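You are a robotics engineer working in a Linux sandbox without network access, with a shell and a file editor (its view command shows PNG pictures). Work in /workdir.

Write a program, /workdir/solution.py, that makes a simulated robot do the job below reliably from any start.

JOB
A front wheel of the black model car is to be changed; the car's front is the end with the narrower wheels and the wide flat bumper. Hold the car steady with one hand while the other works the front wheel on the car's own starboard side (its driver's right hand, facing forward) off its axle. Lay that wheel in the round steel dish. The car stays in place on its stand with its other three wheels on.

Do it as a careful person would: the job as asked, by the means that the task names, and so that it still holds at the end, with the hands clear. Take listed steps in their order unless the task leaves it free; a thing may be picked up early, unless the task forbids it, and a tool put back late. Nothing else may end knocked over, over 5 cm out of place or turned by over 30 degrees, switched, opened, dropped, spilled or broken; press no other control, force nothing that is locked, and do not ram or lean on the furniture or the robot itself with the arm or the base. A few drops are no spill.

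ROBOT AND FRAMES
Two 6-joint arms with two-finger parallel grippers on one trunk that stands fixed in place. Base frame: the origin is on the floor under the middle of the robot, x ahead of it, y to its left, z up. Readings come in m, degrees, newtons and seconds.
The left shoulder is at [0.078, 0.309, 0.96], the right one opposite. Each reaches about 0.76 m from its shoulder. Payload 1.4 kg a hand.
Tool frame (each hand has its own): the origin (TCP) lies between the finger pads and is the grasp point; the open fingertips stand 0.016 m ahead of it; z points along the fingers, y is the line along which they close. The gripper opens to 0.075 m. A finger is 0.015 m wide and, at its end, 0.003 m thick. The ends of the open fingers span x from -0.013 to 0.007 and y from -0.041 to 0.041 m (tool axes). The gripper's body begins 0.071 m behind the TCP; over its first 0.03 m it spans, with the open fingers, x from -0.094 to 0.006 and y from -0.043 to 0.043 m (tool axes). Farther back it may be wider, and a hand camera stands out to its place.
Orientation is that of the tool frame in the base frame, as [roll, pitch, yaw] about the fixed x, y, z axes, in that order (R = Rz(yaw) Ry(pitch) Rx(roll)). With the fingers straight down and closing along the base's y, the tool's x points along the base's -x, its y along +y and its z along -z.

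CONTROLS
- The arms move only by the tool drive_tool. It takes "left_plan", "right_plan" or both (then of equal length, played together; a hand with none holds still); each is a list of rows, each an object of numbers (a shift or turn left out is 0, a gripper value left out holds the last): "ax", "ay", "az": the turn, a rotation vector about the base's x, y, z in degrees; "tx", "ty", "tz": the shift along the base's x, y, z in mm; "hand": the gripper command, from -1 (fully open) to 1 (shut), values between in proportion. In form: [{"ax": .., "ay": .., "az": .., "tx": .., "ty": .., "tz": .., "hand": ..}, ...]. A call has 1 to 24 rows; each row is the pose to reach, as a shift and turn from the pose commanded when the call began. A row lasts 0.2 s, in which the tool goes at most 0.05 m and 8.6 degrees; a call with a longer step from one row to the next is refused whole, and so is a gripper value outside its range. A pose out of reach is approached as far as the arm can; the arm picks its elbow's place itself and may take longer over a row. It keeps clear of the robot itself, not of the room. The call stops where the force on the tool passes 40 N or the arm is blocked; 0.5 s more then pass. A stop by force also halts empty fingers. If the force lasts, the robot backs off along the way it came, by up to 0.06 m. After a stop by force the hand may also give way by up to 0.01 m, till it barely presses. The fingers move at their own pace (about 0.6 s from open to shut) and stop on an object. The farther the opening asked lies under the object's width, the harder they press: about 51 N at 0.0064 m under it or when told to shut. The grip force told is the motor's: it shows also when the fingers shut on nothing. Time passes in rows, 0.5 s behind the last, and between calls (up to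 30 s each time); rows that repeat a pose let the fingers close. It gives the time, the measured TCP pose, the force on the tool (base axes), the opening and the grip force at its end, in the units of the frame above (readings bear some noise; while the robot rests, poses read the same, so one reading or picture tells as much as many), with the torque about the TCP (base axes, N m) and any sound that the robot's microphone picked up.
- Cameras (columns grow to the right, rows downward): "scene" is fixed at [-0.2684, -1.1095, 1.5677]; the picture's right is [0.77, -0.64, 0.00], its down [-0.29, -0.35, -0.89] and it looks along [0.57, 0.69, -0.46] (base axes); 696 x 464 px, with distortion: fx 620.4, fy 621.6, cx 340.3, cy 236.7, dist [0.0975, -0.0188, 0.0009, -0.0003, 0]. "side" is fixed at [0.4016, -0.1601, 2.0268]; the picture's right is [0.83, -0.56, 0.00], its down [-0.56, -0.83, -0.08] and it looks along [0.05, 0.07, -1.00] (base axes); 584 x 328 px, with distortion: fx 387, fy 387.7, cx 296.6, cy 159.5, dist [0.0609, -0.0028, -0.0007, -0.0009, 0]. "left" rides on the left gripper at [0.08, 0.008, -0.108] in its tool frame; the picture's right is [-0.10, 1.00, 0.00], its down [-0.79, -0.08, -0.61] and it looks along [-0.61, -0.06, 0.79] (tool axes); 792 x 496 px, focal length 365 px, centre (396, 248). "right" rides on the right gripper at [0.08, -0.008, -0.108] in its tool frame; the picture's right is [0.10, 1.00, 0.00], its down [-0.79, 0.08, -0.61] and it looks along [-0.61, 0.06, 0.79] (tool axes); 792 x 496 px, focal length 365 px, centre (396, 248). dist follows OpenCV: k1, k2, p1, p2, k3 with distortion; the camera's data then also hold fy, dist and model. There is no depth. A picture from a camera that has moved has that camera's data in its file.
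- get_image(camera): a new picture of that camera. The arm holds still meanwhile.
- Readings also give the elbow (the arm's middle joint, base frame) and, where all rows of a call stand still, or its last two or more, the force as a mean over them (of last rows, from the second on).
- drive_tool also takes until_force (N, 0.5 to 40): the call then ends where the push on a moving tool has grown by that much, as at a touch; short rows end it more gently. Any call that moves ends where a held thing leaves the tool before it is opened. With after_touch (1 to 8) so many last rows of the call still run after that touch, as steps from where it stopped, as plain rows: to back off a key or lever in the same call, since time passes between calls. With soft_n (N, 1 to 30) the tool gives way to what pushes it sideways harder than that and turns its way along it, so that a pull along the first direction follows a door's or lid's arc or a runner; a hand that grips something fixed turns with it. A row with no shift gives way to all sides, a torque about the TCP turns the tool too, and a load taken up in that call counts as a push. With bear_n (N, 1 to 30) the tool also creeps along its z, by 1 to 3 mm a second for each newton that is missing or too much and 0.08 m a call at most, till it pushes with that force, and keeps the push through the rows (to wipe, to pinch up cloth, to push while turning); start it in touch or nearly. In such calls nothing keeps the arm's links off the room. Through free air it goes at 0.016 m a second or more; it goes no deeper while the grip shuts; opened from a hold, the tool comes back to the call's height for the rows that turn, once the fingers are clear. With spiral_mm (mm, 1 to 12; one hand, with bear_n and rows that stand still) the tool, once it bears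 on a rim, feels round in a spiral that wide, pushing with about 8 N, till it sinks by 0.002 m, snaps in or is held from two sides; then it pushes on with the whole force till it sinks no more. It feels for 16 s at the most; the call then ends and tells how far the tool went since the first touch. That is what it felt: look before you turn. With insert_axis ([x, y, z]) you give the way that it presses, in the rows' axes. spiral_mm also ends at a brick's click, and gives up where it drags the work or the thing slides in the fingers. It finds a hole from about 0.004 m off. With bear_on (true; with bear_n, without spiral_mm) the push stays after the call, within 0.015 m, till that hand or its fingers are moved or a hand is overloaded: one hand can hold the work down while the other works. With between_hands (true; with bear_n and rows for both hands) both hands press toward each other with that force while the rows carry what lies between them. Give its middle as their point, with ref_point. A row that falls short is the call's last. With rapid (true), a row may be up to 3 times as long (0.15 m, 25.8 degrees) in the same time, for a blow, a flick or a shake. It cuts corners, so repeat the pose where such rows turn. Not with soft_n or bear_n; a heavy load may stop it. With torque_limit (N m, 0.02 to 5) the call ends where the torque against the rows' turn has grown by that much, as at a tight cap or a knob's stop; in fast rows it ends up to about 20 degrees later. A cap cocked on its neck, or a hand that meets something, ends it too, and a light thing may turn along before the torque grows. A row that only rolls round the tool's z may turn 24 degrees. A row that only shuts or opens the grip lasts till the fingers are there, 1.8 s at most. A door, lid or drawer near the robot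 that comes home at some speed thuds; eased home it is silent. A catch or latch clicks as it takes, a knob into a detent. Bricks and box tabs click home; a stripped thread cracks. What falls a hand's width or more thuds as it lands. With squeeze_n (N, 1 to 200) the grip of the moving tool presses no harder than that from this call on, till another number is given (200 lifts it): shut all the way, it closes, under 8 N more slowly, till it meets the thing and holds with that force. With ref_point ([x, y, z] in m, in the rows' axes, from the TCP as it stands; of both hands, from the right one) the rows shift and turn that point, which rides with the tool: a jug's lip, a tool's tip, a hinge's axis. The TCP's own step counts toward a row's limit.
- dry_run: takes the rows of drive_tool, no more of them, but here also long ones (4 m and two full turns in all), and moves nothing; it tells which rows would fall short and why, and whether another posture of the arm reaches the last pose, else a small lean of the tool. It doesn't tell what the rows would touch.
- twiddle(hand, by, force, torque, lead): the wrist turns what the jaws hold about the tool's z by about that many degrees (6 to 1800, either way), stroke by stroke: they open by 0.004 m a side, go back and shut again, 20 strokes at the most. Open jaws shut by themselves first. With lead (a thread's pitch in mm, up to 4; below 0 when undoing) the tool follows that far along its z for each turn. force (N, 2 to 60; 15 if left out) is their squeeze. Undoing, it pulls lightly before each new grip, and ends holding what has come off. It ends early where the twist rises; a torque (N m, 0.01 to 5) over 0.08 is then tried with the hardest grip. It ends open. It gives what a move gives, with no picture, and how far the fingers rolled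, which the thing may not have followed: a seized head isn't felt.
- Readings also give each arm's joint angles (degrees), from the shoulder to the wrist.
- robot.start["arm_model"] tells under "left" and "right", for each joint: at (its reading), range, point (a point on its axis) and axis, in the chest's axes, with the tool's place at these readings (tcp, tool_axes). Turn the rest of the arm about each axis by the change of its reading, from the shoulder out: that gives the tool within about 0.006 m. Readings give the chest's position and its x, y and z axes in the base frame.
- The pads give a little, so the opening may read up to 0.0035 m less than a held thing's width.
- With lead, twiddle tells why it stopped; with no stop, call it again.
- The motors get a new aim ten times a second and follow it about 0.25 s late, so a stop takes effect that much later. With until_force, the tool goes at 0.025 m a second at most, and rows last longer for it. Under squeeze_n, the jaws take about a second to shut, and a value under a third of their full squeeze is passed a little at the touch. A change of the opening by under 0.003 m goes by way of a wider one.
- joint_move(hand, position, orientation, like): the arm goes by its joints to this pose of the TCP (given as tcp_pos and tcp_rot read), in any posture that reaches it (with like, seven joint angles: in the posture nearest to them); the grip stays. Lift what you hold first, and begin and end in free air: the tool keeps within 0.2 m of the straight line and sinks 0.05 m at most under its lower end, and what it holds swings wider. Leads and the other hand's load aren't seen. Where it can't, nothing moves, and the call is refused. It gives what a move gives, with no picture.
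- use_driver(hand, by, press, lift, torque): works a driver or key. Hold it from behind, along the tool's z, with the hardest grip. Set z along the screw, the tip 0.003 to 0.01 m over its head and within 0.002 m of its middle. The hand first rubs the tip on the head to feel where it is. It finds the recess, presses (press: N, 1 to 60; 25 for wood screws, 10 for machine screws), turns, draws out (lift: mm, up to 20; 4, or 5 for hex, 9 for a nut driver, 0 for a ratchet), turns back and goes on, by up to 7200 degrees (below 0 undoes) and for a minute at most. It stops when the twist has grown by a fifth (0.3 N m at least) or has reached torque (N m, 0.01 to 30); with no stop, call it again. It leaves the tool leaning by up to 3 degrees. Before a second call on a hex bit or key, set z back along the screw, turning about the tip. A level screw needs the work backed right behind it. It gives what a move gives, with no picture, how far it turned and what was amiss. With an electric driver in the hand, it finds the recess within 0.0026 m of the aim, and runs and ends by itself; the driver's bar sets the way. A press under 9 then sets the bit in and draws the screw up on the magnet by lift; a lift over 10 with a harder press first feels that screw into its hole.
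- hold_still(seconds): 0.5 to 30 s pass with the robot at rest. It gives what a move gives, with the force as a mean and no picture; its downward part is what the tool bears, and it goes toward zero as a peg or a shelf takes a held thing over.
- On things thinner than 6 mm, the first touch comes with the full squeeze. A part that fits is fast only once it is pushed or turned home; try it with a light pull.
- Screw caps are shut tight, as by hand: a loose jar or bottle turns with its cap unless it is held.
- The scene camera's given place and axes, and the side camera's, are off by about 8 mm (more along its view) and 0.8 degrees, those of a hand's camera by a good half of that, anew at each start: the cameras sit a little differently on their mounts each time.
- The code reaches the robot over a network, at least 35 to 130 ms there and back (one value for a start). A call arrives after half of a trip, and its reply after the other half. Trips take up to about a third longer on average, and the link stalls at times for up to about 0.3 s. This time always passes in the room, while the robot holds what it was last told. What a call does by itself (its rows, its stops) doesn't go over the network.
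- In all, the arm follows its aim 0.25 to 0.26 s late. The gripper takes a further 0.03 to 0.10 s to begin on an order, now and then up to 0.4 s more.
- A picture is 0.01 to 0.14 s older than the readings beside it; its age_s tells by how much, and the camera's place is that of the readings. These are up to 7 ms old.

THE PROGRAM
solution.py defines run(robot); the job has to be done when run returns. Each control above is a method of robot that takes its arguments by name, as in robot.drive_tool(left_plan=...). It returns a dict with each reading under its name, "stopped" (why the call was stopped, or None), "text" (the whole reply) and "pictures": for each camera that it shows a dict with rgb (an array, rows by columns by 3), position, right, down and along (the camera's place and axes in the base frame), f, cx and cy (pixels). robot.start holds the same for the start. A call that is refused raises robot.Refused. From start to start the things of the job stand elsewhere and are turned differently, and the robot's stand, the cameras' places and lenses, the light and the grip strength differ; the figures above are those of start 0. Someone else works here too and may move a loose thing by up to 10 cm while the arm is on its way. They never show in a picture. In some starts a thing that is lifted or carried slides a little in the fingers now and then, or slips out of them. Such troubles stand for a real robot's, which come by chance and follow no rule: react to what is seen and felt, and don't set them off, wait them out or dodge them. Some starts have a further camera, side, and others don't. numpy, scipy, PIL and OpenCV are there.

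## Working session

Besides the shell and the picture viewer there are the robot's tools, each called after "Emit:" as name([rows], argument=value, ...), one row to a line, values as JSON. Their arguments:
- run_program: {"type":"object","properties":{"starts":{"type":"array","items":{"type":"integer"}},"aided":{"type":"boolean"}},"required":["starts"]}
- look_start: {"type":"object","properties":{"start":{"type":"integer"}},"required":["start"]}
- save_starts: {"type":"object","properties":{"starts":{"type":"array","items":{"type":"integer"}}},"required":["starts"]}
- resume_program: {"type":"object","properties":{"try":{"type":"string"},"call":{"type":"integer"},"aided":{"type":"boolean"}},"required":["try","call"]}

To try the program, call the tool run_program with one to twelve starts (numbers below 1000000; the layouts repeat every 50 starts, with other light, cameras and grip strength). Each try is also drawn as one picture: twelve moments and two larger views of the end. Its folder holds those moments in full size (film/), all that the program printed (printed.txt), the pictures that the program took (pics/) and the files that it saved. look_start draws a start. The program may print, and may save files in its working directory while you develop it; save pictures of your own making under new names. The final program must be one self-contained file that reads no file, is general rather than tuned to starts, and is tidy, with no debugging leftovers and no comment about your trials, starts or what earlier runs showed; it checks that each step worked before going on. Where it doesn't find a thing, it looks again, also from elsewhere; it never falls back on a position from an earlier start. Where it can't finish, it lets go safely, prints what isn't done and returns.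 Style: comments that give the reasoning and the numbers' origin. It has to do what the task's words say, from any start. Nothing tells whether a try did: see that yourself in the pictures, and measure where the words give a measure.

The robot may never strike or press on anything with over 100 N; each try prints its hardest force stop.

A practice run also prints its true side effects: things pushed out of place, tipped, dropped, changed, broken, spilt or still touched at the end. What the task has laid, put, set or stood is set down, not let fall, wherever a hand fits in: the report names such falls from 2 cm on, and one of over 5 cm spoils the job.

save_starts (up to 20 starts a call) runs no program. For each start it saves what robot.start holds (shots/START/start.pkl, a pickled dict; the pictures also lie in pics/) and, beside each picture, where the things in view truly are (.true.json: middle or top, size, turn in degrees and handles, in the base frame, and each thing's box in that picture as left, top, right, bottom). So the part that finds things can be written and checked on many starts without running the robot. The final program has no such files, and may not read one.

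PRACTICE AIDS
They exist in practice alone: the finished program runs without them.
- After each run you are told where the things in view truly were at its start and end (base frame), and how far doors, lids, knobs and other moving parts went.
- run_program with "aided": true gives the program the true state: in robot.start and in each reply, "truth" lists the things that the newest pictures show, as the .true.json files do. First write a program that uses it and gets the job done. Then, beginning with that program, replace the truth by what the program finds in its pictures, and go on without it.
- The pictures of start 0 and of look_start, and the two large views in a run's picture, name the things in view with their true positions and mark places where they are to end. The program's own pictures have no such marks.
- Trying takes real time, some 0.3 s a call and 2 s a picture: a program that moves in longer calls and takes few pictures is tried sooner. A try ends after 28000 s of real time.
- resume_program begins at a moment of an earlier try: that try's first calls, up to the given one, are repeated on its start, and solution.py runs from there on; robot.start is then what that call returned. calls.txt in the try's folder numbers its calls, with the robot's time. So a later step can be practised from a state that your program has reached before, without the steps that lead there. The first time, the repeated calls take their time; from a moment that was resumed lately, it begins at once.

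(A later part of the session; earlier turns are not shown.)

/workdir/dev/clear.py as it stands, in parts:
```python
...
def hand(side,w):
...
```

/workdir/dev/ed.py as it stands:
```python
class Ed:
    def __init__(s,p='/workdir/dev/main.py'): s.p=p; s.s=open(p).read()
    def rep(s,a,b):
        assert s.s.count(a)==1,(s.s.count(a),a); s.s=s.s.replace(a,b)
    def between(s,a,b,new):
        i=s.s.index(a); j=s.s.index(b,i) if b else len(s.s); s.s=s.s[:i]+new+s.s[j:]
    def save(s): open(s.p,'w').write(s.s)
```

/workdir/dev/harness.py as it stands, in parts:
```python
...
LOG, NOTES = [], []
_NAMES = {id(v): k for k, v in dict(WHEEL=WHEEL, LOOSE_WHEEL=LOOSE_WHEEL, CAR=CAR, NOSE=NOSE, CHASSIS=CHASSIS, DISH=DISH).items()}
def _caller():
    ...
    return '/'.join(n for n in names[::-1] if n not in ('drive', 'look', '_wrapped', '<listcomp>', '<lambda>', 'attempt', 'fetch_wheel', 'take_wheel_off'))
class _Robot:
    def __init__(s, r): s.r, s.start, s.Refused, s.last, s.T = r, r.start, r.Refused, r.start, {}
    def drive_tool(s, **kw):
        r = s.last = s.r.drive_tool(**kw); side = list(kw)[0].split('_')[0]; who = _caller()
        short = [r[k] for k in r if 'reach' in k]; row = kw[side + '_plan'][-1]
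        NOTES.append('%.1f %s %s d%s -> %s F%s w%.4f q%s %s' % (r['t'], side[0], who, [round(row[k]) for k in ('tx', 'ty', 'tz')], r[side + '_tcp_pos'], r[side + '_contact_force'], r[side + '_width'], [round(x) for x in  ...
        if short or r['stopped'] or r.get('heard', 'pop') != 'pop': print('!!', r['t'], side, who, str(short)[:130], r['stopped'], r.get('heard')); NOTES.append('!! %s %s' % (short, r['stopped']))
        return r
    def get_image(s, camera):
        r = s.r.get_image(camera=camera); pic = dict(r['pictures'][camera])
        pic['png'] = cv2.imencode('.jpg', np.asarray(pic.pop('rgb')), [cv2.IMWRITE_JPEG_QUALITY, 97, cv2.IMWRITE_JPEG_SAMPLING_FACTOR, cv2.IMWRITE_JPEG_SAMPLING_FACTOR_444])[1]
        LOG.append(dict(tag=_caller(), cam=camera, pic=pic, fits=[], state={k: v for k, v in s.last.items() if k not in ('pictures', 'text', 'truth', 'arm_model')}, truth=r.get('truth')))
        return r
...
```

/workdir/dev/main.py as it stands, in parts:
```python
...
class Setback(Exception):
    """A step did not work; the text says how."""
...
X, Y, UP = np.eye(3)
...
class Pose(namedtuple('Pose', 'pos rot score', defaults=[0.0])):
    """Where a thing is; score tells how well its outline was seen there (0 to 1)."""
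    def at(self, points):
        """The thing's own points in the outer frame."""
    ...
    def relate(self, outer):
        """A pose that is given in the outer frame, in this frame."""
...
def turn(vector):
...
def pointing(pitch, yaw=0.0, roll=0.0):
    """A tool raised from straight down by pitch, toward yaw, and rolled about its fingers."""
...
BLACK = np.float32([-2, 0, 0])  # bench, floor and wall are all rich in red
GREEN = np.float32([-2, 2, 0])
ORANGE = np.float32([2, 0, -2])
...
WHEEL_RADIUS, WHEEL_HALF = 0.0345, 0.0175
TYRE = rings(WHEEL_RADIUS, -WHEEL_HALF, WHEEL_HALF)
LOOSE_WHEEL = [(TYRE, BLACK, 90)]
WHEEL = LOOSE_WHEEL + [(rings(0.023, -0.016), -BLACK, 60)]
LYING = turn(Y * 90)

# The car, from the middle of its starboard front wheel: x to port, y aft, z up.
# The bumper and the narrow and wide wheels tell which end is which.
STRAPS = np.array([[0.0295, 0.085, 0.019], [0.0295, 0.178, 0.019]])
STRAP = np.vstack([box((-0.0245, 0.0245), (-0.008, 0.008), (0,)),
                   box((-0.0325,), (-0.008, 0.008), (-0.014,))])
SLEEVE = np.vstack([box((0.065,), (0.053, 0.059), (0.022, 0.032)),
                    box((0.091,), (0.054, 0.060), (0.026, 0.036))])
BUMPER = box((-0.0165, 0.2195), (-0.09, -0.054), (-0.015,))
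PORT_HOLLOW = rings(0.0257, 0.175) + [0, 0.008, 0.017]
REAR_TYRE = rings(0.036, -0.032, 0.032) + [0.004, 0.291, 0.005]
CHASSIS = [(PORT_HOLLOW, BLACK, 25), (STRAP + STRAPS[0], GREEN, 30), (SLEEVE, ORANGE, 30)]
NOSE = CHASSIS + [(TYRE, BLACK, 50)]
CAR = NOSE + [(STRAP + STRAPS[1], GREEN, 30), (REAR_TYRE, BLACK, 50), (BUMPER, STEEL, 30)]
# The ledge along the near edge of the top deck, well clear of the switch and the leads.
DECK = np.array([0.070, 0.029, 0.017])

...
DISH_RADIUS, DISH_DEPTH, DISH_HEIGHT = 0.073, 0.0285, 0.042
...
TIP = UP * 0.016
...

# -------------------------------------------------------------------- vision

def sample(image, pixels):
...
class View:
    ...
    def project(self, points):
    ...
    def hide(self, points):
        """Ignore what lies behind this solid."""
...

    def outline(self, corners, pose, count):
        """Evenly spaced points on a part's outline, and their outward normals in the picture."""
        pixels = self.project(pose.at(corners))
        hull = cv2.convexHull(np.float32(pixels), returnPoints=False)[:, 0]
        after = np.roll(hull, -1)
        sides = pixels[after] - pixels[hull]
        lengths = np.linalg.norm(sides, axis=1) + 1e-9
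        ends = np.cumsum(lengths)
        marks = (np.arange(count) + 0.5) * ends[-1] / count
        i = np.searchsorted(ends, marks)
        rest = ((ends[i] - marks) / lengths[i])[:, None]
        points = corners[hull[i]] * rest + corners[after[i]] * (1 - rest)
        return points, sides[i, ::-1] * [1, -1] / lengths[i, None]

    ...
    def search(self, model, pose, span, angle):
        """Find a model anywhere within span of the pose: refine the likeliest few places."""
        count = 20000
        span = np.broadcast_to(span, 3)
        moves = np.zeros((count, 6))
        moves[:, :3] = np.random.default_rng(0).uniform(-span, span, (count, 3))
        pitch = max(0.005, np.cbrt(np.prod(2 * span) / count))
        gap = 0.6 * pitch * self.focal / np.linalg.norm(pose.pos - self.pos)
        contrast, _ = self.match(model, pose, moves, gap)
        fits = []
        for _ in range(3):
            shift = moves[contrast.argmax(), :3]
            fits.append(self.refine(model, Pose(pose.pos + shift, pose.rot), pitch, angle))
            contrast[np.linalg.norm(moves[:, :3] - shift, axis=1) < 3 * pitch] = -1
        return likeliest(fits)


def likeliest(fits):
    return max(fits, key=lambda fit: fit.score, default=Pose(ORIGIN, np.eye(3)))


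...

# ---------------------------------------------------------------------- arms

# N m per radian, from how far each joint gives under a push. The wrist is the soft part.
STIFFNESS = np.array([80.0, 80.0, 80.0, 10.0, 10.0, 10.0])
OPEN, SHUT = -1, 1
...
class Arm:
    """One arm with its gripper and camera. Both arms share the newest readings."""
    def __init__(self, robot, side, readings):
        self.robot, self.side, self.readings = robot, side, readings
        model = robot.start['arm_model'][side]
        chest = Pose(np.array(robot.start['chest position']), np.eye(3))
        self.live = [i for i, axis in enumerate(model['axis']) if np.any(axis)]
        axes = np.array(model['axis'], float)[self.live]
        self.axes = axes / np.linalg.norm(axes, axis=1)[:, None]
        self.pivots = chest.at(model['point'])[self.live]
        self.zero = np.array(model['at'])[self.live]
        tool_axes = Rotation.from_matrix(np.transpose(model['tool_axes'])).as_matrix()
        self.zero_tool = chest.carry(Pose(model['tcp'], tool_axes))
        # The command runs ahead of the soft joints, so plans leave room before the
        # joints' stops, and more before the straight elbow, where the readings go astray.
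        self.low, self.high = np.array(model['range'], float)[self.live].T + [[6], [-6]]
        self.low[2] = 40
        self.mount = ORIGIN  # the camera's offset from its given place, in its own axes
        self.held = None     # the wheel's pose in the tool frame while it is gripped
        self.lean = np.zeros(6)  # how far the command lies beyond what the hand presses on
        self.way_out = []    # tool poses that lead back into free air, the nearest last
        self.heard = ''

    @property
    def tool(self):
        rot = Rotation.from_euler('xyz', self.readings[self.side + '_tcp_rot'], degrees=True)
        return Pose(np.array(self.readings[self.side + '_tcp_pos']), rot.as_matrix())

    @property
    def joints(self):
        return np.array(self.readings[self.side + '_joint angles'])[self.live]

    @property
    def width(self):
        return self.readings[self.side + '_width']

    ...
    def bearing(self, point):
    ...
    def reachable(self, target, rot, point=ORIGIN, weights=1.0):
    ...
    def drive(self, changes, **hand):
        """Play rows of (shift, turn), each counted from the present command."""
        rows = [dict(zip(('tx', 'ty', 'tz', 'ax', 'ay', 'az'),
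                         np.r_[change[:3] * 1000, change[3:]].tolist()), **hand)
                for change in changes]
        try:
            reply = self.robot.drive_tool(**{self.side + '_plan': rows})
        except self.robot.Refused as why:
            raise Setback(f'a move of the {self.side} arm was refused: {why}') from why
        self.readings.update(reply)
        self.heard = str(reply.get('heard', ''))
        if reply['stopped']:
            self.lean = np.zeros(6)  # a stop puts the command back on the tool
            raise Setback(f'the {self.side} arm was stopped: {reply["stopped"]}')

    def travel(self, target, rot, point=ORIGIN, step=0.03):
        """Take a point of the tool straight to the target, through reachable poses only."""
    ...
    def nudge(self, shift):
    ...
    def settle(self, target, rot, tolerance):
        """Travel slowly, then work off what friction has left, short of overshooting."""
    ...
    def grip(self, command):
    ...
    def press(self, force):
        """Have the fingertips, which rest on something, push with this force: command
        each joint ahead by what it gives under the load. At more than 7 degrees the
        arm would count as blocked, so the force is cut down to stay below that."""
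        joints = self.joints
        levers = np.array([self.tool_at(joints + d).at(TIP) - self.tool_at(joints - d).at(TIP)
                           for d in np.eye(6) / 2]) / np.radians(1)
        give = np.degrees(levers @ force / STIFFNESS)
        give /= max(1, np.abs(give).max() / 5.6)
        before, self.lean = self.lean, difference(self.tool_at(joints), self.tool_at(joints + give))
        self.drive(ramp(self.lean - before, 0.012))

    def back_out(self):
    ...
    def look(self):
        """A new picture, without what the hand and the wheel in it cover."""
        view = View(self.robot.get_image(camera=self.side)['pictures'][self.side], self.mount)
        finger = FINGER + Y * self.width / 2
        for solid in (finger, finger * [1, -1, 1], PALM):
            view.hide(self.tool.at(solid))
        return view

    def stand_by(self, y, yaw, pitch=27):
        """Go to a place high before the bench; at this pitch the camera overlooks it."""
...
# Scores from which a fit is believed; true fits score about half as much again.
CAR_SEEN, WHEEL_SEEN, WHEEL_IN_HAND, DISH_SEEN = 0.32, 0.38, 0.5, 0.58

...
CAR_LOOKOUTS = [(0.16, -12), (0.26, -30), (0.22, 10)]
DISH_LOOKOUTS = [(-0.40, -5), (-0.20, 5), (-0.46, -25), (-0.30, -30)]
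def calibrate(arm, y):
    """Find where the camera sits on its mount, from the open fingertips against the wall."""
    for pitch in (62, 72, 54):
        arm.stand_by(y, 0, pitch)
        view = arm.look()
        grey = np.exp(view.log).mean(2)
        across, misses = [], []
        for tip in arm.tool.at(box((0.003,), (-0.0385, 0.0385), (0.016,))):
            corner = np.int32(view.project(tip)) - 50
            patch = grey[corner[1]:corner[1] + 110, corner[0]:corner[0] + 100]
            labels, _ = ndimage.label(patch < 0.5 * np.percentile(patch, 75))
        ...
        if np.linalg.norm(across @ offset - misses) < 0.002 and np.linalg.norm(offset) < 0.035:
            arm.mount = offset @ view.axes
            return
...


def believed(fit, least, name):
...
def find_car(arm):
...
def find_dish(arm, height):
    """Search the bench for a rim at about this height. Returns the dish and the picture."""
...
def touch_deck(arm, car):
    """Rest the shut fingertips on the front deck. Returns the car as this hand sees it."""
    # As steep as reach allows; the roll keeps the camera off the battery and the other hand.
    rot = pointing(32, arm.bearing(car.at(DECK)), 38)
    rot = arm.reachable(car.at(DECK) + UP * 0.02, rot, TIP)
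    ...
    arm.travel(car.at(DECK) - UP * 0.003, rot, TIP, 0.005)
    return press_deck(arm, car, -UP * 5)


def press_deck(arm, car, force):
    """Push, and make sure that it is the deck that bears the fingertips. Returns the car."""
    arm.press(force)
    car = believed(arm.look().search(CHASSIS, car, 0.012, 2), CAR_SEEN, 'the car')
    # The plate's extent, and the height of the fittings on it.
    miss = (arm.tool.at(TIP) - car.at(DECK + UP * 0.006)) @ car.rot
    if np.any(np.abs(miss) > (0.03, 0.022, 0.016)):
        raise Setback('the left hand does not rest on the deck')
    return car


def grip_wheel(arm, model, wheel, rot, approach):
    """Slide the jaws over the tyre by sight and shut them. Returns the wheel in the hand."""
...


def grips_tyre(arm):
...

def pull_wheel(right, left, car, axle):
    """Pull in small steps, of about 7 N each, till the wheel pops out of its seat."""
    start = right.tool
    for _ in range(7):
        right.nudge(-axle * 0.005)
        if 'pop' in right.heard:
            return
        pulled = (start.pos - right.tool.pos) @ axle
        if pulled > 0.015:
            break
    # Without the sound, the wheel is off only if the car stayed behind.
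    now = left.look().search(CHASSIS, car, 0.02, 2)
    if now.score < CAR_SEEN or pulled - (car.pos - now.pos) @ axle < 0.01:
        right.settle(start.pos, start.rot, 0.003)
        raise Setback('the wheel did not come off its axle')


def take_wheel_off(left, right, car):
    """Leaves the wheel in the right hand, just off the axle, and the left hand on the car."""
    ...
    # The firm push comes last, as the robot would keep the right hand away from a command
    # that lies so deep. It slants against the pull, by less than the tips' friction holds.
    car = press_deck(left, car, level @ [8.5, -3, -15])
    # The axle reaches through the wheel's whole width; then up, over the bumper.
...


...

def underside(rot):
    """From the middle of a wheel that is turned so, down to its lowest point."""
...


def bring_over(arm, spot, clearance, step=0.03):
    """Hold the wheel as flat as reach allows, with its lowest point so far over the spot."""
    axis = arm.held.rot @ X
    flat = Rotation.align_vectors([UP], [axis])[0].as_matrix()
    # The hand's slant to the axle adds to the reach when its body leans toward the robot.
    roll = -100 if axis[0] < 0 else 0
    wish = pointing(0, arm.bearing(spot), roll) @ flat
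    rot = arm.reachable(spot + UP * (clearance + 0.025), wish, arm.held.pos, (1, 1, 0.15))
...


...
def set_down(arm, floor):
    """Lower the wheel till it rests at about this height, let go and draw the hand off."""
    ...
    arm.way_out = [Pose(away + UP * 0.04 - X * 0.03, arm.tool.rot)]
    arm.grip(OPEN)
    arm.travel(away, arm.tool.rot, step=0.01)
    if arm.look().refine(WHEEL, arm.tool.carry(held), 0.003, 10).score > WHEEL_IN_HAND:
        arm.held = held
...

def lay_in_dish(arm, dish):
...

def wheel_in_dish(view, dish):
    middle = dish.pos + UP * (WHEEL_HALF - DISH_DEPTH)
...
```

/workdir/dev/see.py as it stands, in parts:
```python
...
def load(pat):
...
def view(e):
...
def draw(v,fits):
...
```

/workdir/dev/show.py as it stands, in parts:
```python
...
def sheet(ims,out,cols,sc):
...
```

```bash
cd /workdir; cp dev/main.py dev/main_v34.py; python - <<'EOF'
import sys; sys.path.insert(0,'dev')
from ed import Ed
e=Ed()
e.rep("""CHASSIS = [(PORT_HOLLOW, BLACK, 25), (STRAP + STRAPS[0], GREEN, 30), (SLEEVE, ORANGE, 30)]
NOSE = CHASSIS + [(TYRE, BLACK, 50)]
""","""NOSE = [(PORT_HOLLOW, BLACK, 25), (STRAP + STRAPS[0], GREEN, 30), (SLEEVE, ORANGE, 30),
        (TYRE, BLACK, 50)]
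""")
e.rep("""# The ledge along the near edge of the top deck, well clear of the switch and the leads.
""","""# Where to hold: near the line of the pull, and clear of the switch and the leads. It is
# the middle of the 16 mm ledge along the top deck's near edge; farther in, fingertips skid.
""")
e.rep("""LYING = turn(Y * 90)
""","""LYING = turn(Y * 90)
STANDING = [turn(UP * yaw) for yaw in range(0, 180, 30)]
""")
e.rep("""def likeliest(fits):""","""    def travelled(self, earlier, point, direction):
        \"\"\"How far what was at the point in an earlier view has moved along a direction.\"\"\"
        size = np.array([121, 81])
        patch = cv2.getRectSubPix(earlier.log, size, earlier.project(point))
        corner = cv2.minMaxLoc(cv2.matchTemplate(self.log, patch, cv2.TM_CCOEFF_NORMED))[3]
        per_metre = (self.project(point + direction * 0.01) - self.project(point)) / 0.01
        return (corner + size // 2 - self.project(point)) @ per_metre / (per_metre @ per_metre)


def likeliest(fits):""")
e.rep("""        return likeliest(fits)


    def travelled""","""        return likeliest(fits)

    def travelled""")
e.rep("""

# ---------------------------------------------------------------------- arms
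""","""

def spot_wheel(view, ground, span):
    \"\"\"The likeliest wheel that lies or stands on a level surface, within span of this point.\"\"\"
    def search(rot, angle):
        return view.search(LOOSE_WHEEL, Pose(ground + UP * underside(rot), rot), span, angle)
    return likeliest([search(LYING, (4, 4, 0))] + [search(rot, (2, 2, 12)) for rot in STANDING])


# ---------------------------------------------------------------------- arms
""")
i=e.s.index("def underside(rot):"); j=e.s.index("def bring_over"); und=e.s[i:j]; e.s=e.s[:i]+e.s[j:]
e.rep("# -------------------------------------------------------------------- vision\n", und+"# -------------------------------------------------------------------- vision\n")
e.rep("""        each joint ahead by what it gives under the load. At more than 7 degrees the
        arm would count as blocked, so the force is cut down to stay below that.""","""        each joint ahead by what it gives under the load. From 0.1 rad (5.7 degrees) on
        the arm may count as blocked, so the force is cut down to stay below that.""")
e.rep("        self.heard = ''\n","        self.heard = ''      # the sounds during this arm's moves\n")
e.rep("self.heard = str(reply.get('heard', ''))","self.heard += str(reply.get('heard', ''))")
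e.rep("""    @property
    def force(self):
        return np.array(self.readings[self.side + '_contact_force'])

""","")
e.rep("without what the hand and the wheel in it cover","without what the hand covers")
e.rep("arm.mount = offset @ view.axes","arm.mount = arm.mount + offset @ view.axes")
e.between("    return press_deck(arm, car, -UP * 5)","def grip_wheel",'''    press_deck(arm, car, -UP * 5)
    return car


def press_deck(arm, car, force):
    """Push, and make sure that it is the deck that bears the fingertips: the command lies
    several centimetres deep, so beside the deck they would sink, and on a fitting stay high."""
    arm.press(force)
    miss = (arm.tool.at(TIP) - car.at(DECK)) @ car.rot
    if np.any(np.abs(miss) > (0.03, 0.02, 0.014)):
        raise Setback('the left hand does not rest on the deck')


''')
e.between("def pull_wheel","def take_wheel_off",'''def pull_wheel(right, left, car, axle):
    """Pull in small steps, of about 7 N each, till the wheel pops out of its seat."""
    start, before = right.tool, left.look()
    right.heard = ''
    for _ in range(7):
        right.nudge(-axle * 0.005)
        if 'pop' in right.heard:
            return
        if (start.pos - right.tool.pos) @ axle > 0.015:
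            # Without the sound, the wheel is off only if the car stayed behind.
            if left.look().travelled(before, car.at(SLEEVE.mean(0)), -axle) < 0.004:
                return
            break
    right.settle(start.pos, start.rot, 0.003)  # puts the car back if it came along
    raise Setback('the wheel did not come off its axle')


''')
e.rep("self.heard += str(reply.get('heard', ''))","self.heard = str(reply.get('heard', ''))")
e.rep("    right.heard = ''\n","")
e.rep("# the sounds during this arm's moves","# the sounds during the last move")
e.rep("""    # that lies so deep. It slants against the pull, by less than the tips' friction holds.
    car = press_deck(left, car, level @ [8.5, -3, -15])""","""    # that lies so deep. It slants against the pull, which also spares the soft wrist, but
    # by no more than the stand's friction holds once the wheel is off.
    press_deck(left, car, level @ [8, -3, -15])""")
e.rep("""    # As steep as reach allows; the roll keeps the camera off the battery and the other hand.
""","""    # The pitch keeps the wide fingers off the shock tower, and grows where reach demands.
    # With less roll the camera would meet the battery, with more the body the other hand.
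""")
e.rep("""    axis = arm.held.rot @ X
    flat = Rotation.align_vectors([UP], [axis])[0].as_matrix()
""","""    axis = arm.held.rot @ X
    if axis[2] < 0.7:  # taken standing, from above: a level hand would not fit into the dish
        axis = UP
    flat = Rotation.align_vectors([UP], [axis])[0].as_matrix()
""")
e.between("def wheel_in_dish",None,'''# ---------------------------------------------------- fetching a fallen wheel

def find_fallen_wheel(arm, car, bench):
    """Search the bench ahead of the car, which keeps the wheels on the car out of it."""
    for y, yaw in DISH_LOOKOUTS:
        arm.stand_by(y, yaw)
        ahead = np.r_[arm.tool.pos[:2], bench] + turn(UP * yaw) @ X * 0.25
        wheel = spot_wheel(arm.look(), ahead, (0.2, 0.25, 0.02))
        if wheel.score > LOOSE_WHEEL_SEEN and car.relate(wheel).pos[1] < BUMPER[:, 1].min():
            return wheel
    return None


def pick_up(arm, wheel):
    """Take a loose wheel from above, with the jaws across a diameter."""
    for height in (0.11, 0.07):
        reach = arm.reachable(wheel.pos + UP * 0.04, pointing(20, arm.bearing(wheel.pos)))
        across = np.cross(reach @ UP, wheel.rot @ X)
        across *= np.copysign(1 / np.linalg.norm(across), across @ reach @ Y)
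        rot = np.column_stack([np.cross(across, reach @ UP), across, reach @ UP])
        arm.travel(wheel.pos + UP * height, rot)
        arm.way_out = [Pose(wheel.pos + UP * 0.08, rot)]
        found = arm.look().search(LOOSE_WHEEL, wheel, 0.035, (2, 2, 6))
        wheel = believed(found, LOOSE_WHEEL_SEEN, 'the fallen wheel')
    arm.held = grip_wheel(arm, LOOSE_WHEEL, wheel, rot, -UP)


# ------------------------------------------------------------------- the job

ATTEMPTS = 5


class Job:
    """What has been found and done so far, so that a new attempt goes on from there."""

    def __init__(self, robot):
        readings = dict(robot.start)
        self.left, self.right = Arm(robot, 'left', readings), Arm(robot, 'right', readings)
        self.car = self.dish = None
        self.wheel_off = False

    def attempt(self):
        """Returns only when the wheel is seen in the dish, with both hands clear."""
        self.withdraw()
        if self.right.held is None:
            if self.wheel_off and self.wheel_in_dish():
                return
            self.fetch_wheel()
            self.withdraw()
        lay_in_dish(self.right, self.dish)
        self.withdraw()
        if not self.wheel_in_dish():
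            raise Setback('the wheel is not in the dish')

    def fetch_wheel(self):
        left, right = self.left, self.right
        if self.wheel_off:
            fallen = find_fallen_wheel(right, self.car, self.dish.pos[2] - DISH_HEIGHT)
            if fallen is not None:
                return pick_up(right, fallen)
        # A wheel that slipped out early may still hang on its axle.
        calibrate(left, 0.2)
        calibrate(right, -0.2)
        self.car = find_car(left)
        self.dish, _ = find_dish(right, self.car.pos[2])  # the rim is as high as the axle
        take_wheel_off(left, right, self.car)
        self.wheel_off = True

    def wheel_in_dish(self):
        self.dish, view = find_dish(self.right, self.dish.pos[2])
        wheel = spot_wheel(view, self.dish.pos - UP * DISH_DEPTH, (0.03, 0.03, 0.008))
        off_centre = np.linalg.norm((wheel.pos - self.dish.pos)[:2])
        return wheel.score > LOOSE_WHEEL_SEEN and off_centre < DISH_RADIUS - WHEEL_RADIUS + 0.005

    def withdraw(self):
        """Take both hands back into free air; the right one keeps a wheel that is off."""
        left, right = self.left, self.right
        if right.held is None or not grips_tyre(right):
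            right.held = None
            right.grip(OPEN)
            right.back_out()
        if left.way_out:
            left.back_out()
            left.stand_by(*CAR_LOOKOUTS[0])
        right.back_out()

    def give_up(self):
        """Put a held wheel down where the dish was last seen: if the dish has gone from
        there, it has left the bench free."""
        self.withdraw()
        if self.right.held is not None:
            bring_over(self.right, self.dish.pos, 0.02)
            set_down(self.right, self.dish.pos[2] - DISH_HEIGHT)
            self.withdraw()


def run(robot):
    job = Job(robot)
    for _ in range(ATTEMPTS):
        try:
            job.attempt()
            print('The starboard front wheel is off the car and lies in the dish.')
            return
        except Setback as why:
            print(f'Setback: {why}.')
    try:
        job.give_up()
    except Setback as why:
        print(f'Not done: the hands are not clear, as {why}.')
    print('Not done: the wheel is ' + ('not in the dish.' if job.wheel_off else 'still on the car.'))
''')
e.rep('''    for pitch in (62, 72, 54):
        arm.stand_by(y, 0, pitch)''','''    arm.grip(OPEN)
    for pitch in (62, 72, 54):
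        arm.stand_by(y, 0, pitch)''')
e.save()
h=Ed('/workdir/dev/harness.py'); h.rep("CHASSIS=CHASSIS, ",""); h.save()
EOF
cat > dev/t_loose.py <<'EOF'
import sys,time; sys.path.insert(0,'/workdir/dev')
from see import *
np.set_printoptions(precision=3,suppress=True)
for pat in sys.argv[1:]:
  for n,L in load(pat):
    for i,e in enumerate(L):
        if e['tag'].endswith('find_dish') and e['fits']:
            v=view(e); dish=Pose(*e['fits'][0][2]); t=time.time()
            a=spot_wheel(v,dish.pos-UP*DISH_DEPTH,(0.03,0.03,0.008)); t=time.time()-t
            ahead=np.r_[tool(e).pos[:2],dish.pos[2]-DISH_HEIGHT]+X*0.25
            b=spot_wheel(v,ahead,(0.2,0.25,0.02))
            print(n,i,'dish %.2f in %.2f %s %s | bench %.2f %s %s  %.1fs'%(dish.score,a.score,'L' if abs(a.rot[2,0])>.7 else 'S',a.pos-dish.pos,b.score,'L' if abs(b.rot[2,0])>.7 else 'S',b.pos-dish.pos,t))
EOF
python dev/t_loose.py '034_*' & python dev/t_loose.py '019_*'; wait
cat > dev/t_trav.py <<'EOF'
import sys; sys.path.insert(0,'/workdir/dev')
from see import *
for pat in sys.argv[1:]:
  for n,L in load(pat):
    car=None; prev=None; out=[]
    for i,e in enumerate(L):
        if e['cam']!='left': continue
        if e['tag']=='touch_deck': car=Pose(*e['fits'][0][2]); prev=None
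        elif 'press_deck' in e['tag'] or 'pull' in e['tag']:
            e.setdefault('mount',mount); v=view(e)
            if prev: out.append('%s %.1f px%s'%(e['tag'],1000*v.travelled(prev,car.at(SLEEVE.mean(0)),-turn(UP*3.6)@X),prev.project(car.at(SLEEVE.mean(0))).round()))
            prev=v
        mount=e.get('mount')
    print(n,out)
EOF
python dev/t_trav.py '020_*' '034_*'
```

```text
034_start125 3 dish 0.85 in 0.32 S [-0.02   0.03   0.004] | bench 0.63 S [ 0.22  -0.145  0.004]  2.2s
034_start125 18 dish 0.85 in 0.68 L [ 0.015 -0.002 -0.025] | bench 0.74 S [ 0.021 -0.001 -0.042]  2.2s
034_start241 3 dish 0.85 in 0.38 S [-0.005  0.03  -0.002] | bench 0.63 L [ 0.133 -0.117 -0.004]  2.0s
034_start241 18 dish 0.84 in 0.81 S [-0.023  0.003  0.013] | bench 0.81 S [-0.025  0.003  0.014]  2.0s
034_start54 3 dish 0.88 in 0.41 S [-0.01   0.033  0.004] | bench 0.59 S [ 0.135 -0.168  0.008]  2.0s
034_start54 18 dish 0.88 in 0.84 S [-0.032  0.001  0.015] | bench 0.85 S [-0.034  0.001  0.016]  2.2s
034_start56 3 dish 0.89 in 0.40 S [-0.007  0.034  0.01 ] | bench 0.57 S [ 0.152 -0.098 -0.003]  2.1s
034_start56 18 dish 0.88 in 0.68 S [-0.022  0.011  0.018] | bench 0.70 S [ 0.023 -0.012 -0.045]  2.1s
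034_start65 3 dish 0.90 in 0.43 S [-0.008  0.028 -0.001] | bench 0.64 L [ 0.143 -0.13  -0.005]  2.1s
034_start65 18 dish 0.89 in 0.82 S [-0.028  0.     0.017] | bench 0.82 S [-0.027  0.     0.015]  2.2s
034_start72 3 dish 0.88 in 0.45 S [-0.019  0.031  0.013] | bench 0.55 L [ 0.204 -0.11  -0.016]  2.0s
034_start72 18 dish 0.87 in 0.75 L [-0.004 -0.001  0.003] | bench 0.76 L [-0.005 -0.     0.004]  2.2s
019_start104 3 dish 0.87 in 0.42 S [-0.009  0.033  0.004] | bench 0.45 S [ 0.035  0.039 -0.027]  2.3s
019_start104 18 dish 0.86 in 0.86 S [-0.029 -0.     0.014] | bench 0.86 S [-0.032 -0.001  0.016]  2.0s
019_start133 3 dish 0.86 in 0.41 S [-0.005  0.029 -0.002] | bench 0.64 L [ 0.159 -0.119 -0.005]  2.1s
019_start133 18 dish 0.85 in 0.81 S [-0.027  0.003  0.016] | bench 0.80 S [-0.021  0.002  0.011]  2.1s
019_start52 3 dish 0.87 in 0.41 S [-0.018  0.032  0.015] | bench 0.53 S [ 0.18  -0.18  -0.014]  2.0s
019_start52 18 dish 0.86 in 0.66 S [-0.021  0.006  0.019] | bench 0.67 S [ 0.013 -0.004 -0.037]  2.2s
019_start63 3 dish 0.89 in 0.42 S [ 0.001  0.032 -0.001] | bench 0.76 S [ 0.074 -0.161 -0.016]  2.1s
019_start63 18 dish 0.88 in 0.87 L [-0.008 -0.     0.003] | bench 0.85 L [ 0.01   0.001 -0.007]  2.0s
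019_start75 3 dish 0.87 in 0.32 S [-0.02   0.03   0.004] | bench 0.73 S [ 0.242 -0.138 -0.005]  2.3s
019_start75 18 dish 0.86 in 0.72 L [ 0.012 -0.002 -0.024] | bench 0.73 S [ 0.018 -0.003 -0.042]  2.2s
019_start91 3 dish 0.88 in 0.39 S [-0.007  0.029 -0.001] | bench 0.49 S [-0.022  0.312  0.022]  2.1s
019_start91 14 dish 0.89 in 0.40 S [0.003 0.034 0.   ] | bench 0.45 S [ 0.035  0.032 -0.027]  2.2s
020_start141 []
020_start191 ['press_deck -1.7 px[362. 199.]', 'pull_wheel 13.4 px[351. 213.]']
020_start91 ['press_deck -1.7 px[341. 200.]', 'pull_wheel 13.2 px[336. 212.]']
020_start97 ['press_deck -1.6 px[356. 213.]']
034_start125 ['press_deck -0.8 px[444. 180.]']
034_start241 ['press_deck -3.3 px[447. 194.]']
034_start54 ['press_deck -2.3 px[440. 186.]']
034_start56 ['press_deck -1.9 px[433. 167.]']
034_start65 ['press_deck 0.1 px[442. 198.]']
034_start72 ['press_deck -3.1 px[452. 178.]']
```

```bash
cd /workdir; python - <<'EOF'
import sys; sys.path.insert(0,'dev')
from see import *
ims=[]
for pat,i in (('034_start56',18),('034_start125',18),('019_start63',18),('034_start241',18)):
    for n,L in load(pat): ims.append((n,draw(view(L[i]),[])[:400]))
sheet(ims,'/workdir/pics/m1.png',2,1.0)
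EOF
```

```text
(no output)
```

View /workdir/pics/m1.png

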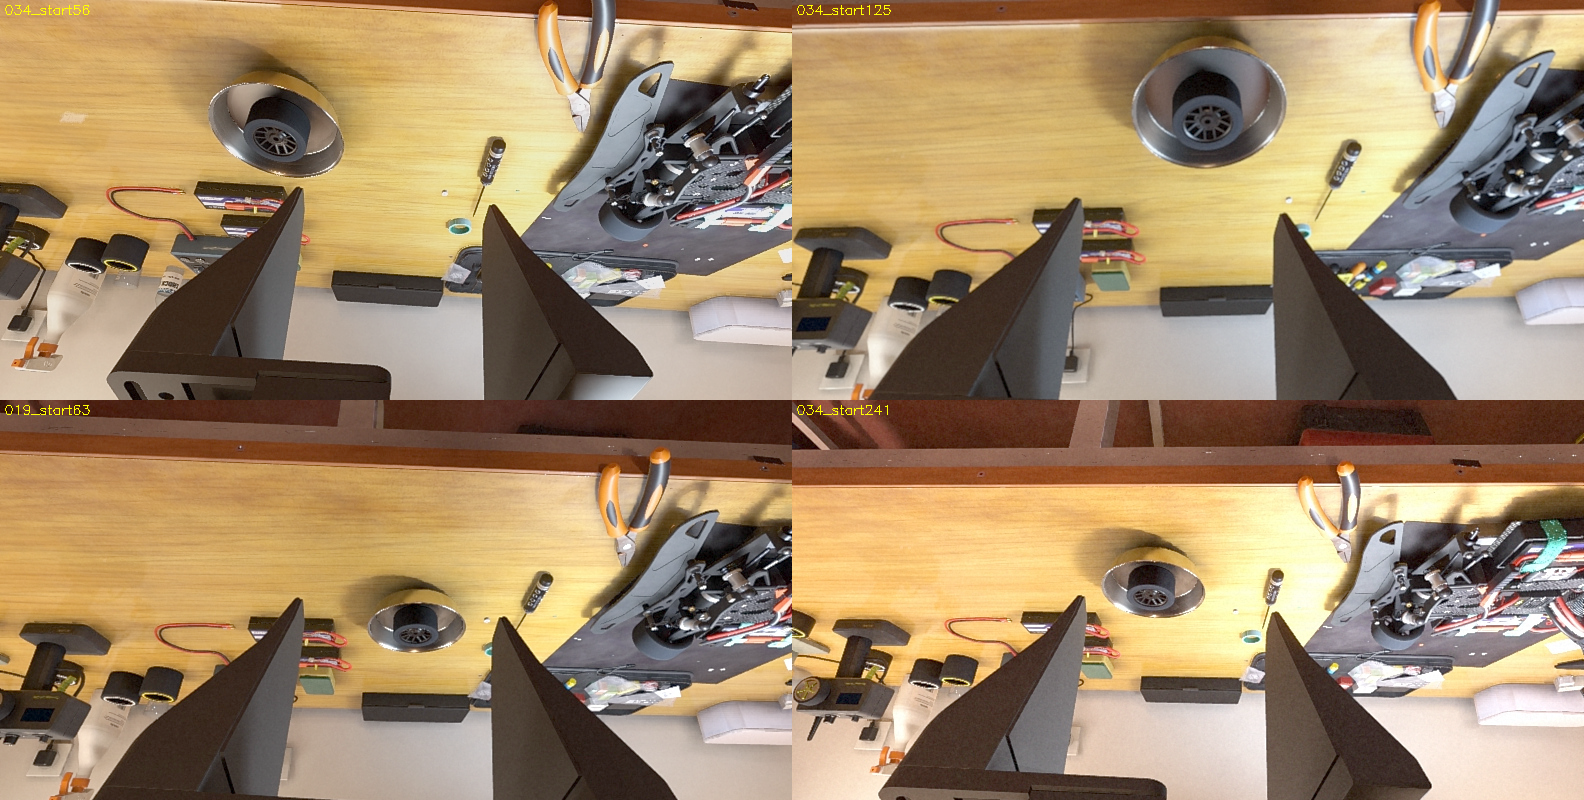

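```bash
cd /workdir; python - <<'EOF'
import sys; sys.path.insert(0,'dev')
from ed import Ed
e=Ed()
e.between("def spot_wheel","# ---------------------------------------------------------------------- arms",'''def spot_wheel(view, ground, span, rot=LYING):
    """The likeliest wheel that rests on a level surface, within span of this point."""
    return view.search(LOOSE_WHEEL, Pose(ground + UP * underside(rot), rot), span, (3, 3, 10))


''')
e.rep('''    def outline(self''','''    def darkness(self, point):
        return cv2.getRectSubPix(self.log @ BLACK, (15, 15), self.project(point)).mean()

    def outline(self''')
e.rep('''CAR_SEEN, WHEEL_SEEN, WHEEL_IN_HAND, DISH_SEEN = 0.32, 0.38, 0.5, 0.58''','''CAR_SEEN, WHEEL_SEEN, WHEEL_IN_HAND, LOOSE_WHEEL_SEEN, DISH_SEEN = 0.32, 0.38, 0.5, 0.55, 0.58''')
e.between("def find_fallen_wheel","# ------------------------------------------------------------------- the job",'''def find_fallen_wheel(arm, bench, earlier):
    """Search the bench, at this height, for a wheel that the earlier view does not show:
    spare tyres and other black things lie there too. From afar, a standing wheel looks
    like a lying one."""
    for y, yaw in DISH_LOOKOUTS:
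        arm.stand_by(y, yaw)
        view = arm.look()
        ahead = np.r_[arm.tool.pos[:2], bench] + turn(UP * yaw) @ X * 0.25
        for _ in range(3):
            wheel = spot_wheel(view, ahead, (0.2, 0.25, 0.015))
            is_new = view.darkness(wheel.pos) - earlier.darkness(wheel.pos) > 1.5
            if is_new and wheel.score > LOOSE_WHEEL_SEEN:
                return wheel
            view.hide(wheel.at(TYRE * 1.3))
    return None


def pick_up(arm, wheel, bench):
    """Take a loose wheel from above, with the jaws across a diameter."""
    for height in (0.16, 0.09):
        reach = arm.reachable(wheel.pos + UP * 0.04, pointing(15, arm.bearing(wheel.pos)))
        across = np.cross(reach @ UP, wheel.rot @ X)
        across *= np.copysign(1 / np.linalg.norm(across), across @ reach @ Y)
        rot = np.column_stack([np.cross(across, reach @ UP), across, reach @ UP])
        arm.travel(wheel.pos + UP * height, rot)
        view, ground = arm.look(), np.r_[wheel.pos[:2], bench]
        fits = [spot_wheel(view, ground, (0.05, 0.05, 0.015), way) for way in [LYING] + STANDING]
        wheel = believed(likeliest(fits), LOOSE_WHEEL_SEEN, 'the fallen wheel')
    arm.way_out = [Pose(wheel.pos + UP * 0.08, rot)]
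    arm.held = grip_wheel(arm, LOOSE_WHEEL, wheel, rot, -UP)


''')
e.rep('''            fallen = find_fallen_wheel(right, self.car, self.dish.pos[2] - DISH_HEIGHT)
            if fallen is not None:
                return pick_up(right, fallen)
''','''            bench = self.dish.pos[2] - DISH_HEIGHT
            fallen = find_fallen_wheel(right, bench, self.first_view)
            if fallen is not None:
                pick_up(right, fallen, bench)
                return
''')
e.rep("self.car = self.dish = None\n","self.dish = None\n        self.first_view = None  # the bench before the wheel came off\n")
e.rep('''        self.car = find_car(left)
        self.dish, _ = find_dish(right, self.car.pos[2])  # the rim is as high as the axle
        take_wheel_off(left, right, self.car)
''','''        car = find_car(left)
        if not self.wheel_off:
            # The rim is about as high as the axle.
            self.dish, self.first_view = find_dish(right, car.pos[2])
        take_wheel_off(left, right, car)
''')
e.save()
h=Ed('/workdir/dev/harness.py')
h.rep("        r = s.last = s.r.drive_tool(**kw); side","        kw = _meddle(s, kw, _caller())\n        r = s.last = s.r.drive_tool(**kw); side")
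h.rep("class _Robot:","def _meddle(s, kw, who): return kw\nclass _Robot:")
h.save()
open('/workdir/dev/drop.py','w').write('''
def _meddle(s, kw, who):
    if 'follow_dish/bring_over' in who and not hasattr(s, 'dropped'):
        s.dropped = [0.5, 0.62, 0.74][int(abs(s.start['left_tcp_pos'][0]) * 1e4) % 3]
        rows = kw['right_plan']; k = int(len(rows) * s.dropped); print('drop at', k, 'of', len(rows))
        rows = rows[:k] + [dict(rows[k - 1], hand=-1)] * 4 + [dict(rows[k - 1], hand=1)] * 4
        return dict(right_plan=rows)
    return kw
''')
EOF
cat > dev/t_loose.py <<'EOF'
import sys,time; sys.path.insert(0,'/workdir/dev')
from see import *
np.set_printoptions(precision=3,suppress=True)
for pat in sys.argv[1:]:
  for n,L in load(pat):
    out=[];first=None
    for i,e in enumerate(L):
        if e['tag'].endswith('find_dish') and e['fits']:
            v=view(e); dish=Pose(*e['fits'][0][2]); first=first or v
            a=spot_wheel(v,dish.pos-UP*DISH_DEPTH,(0.03,0.03,0.008))
            out.append('%.2f off %.0f dark %.1f'%(a.score,1000*np.linalg.norm((a.pos-dish.pos)[:2]),v.darkness(a.pos)-first.darkness(a.pos)))
    print(n,out)
EOF
python dev/t_loose.py '034_*' & python dev/t_loose.py '019_*'; wait; cat dev/main.py dev/harness.py dev/drop.py > solution.py
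```

```text
034_start125 ['0.29 off 33 dark 0.0', '0.64 off 16 dark 1.9']
034_start241 ['0.33 off 35 dark 0.0', '0.79 off 6 dark 1.1']
034_start54 ['0.36 off 36 dark 0.0', '0.75 off 9 dark 2.0']
034_start56 ['0.31 off 33 dark 0.0', '0.66 off 2 dark 2.3']
034_start65 ['0.35 off 35 dark 0.0', '0.76 off 1 dark 1.5']
034_start72 ['0.34 off 39 dark 0.0', '0.75 off 5 dark 1.3']
019_start104 ['0.38 off 36 dark 0.0', '0.75 off 2 dark 1.5']
019_start133 ['0.34 off 30 dark 0.0', '0.77 off 1 dark 1.3']
019_start52 ['0.30 off 36 dark 0.0', '0.60 off 3 dark 1.8']
019_start63 ['0.37 off 17 dark 0.0', '0.86 off 9 dark 1.2']
019_start75 ['0.30 off 34 dark 0.0', '0.68 off 13 dark 2.2']
019_start91 ['0.36 off 29 dark 0.0', '0.35 off 35 dark 0.4']
```

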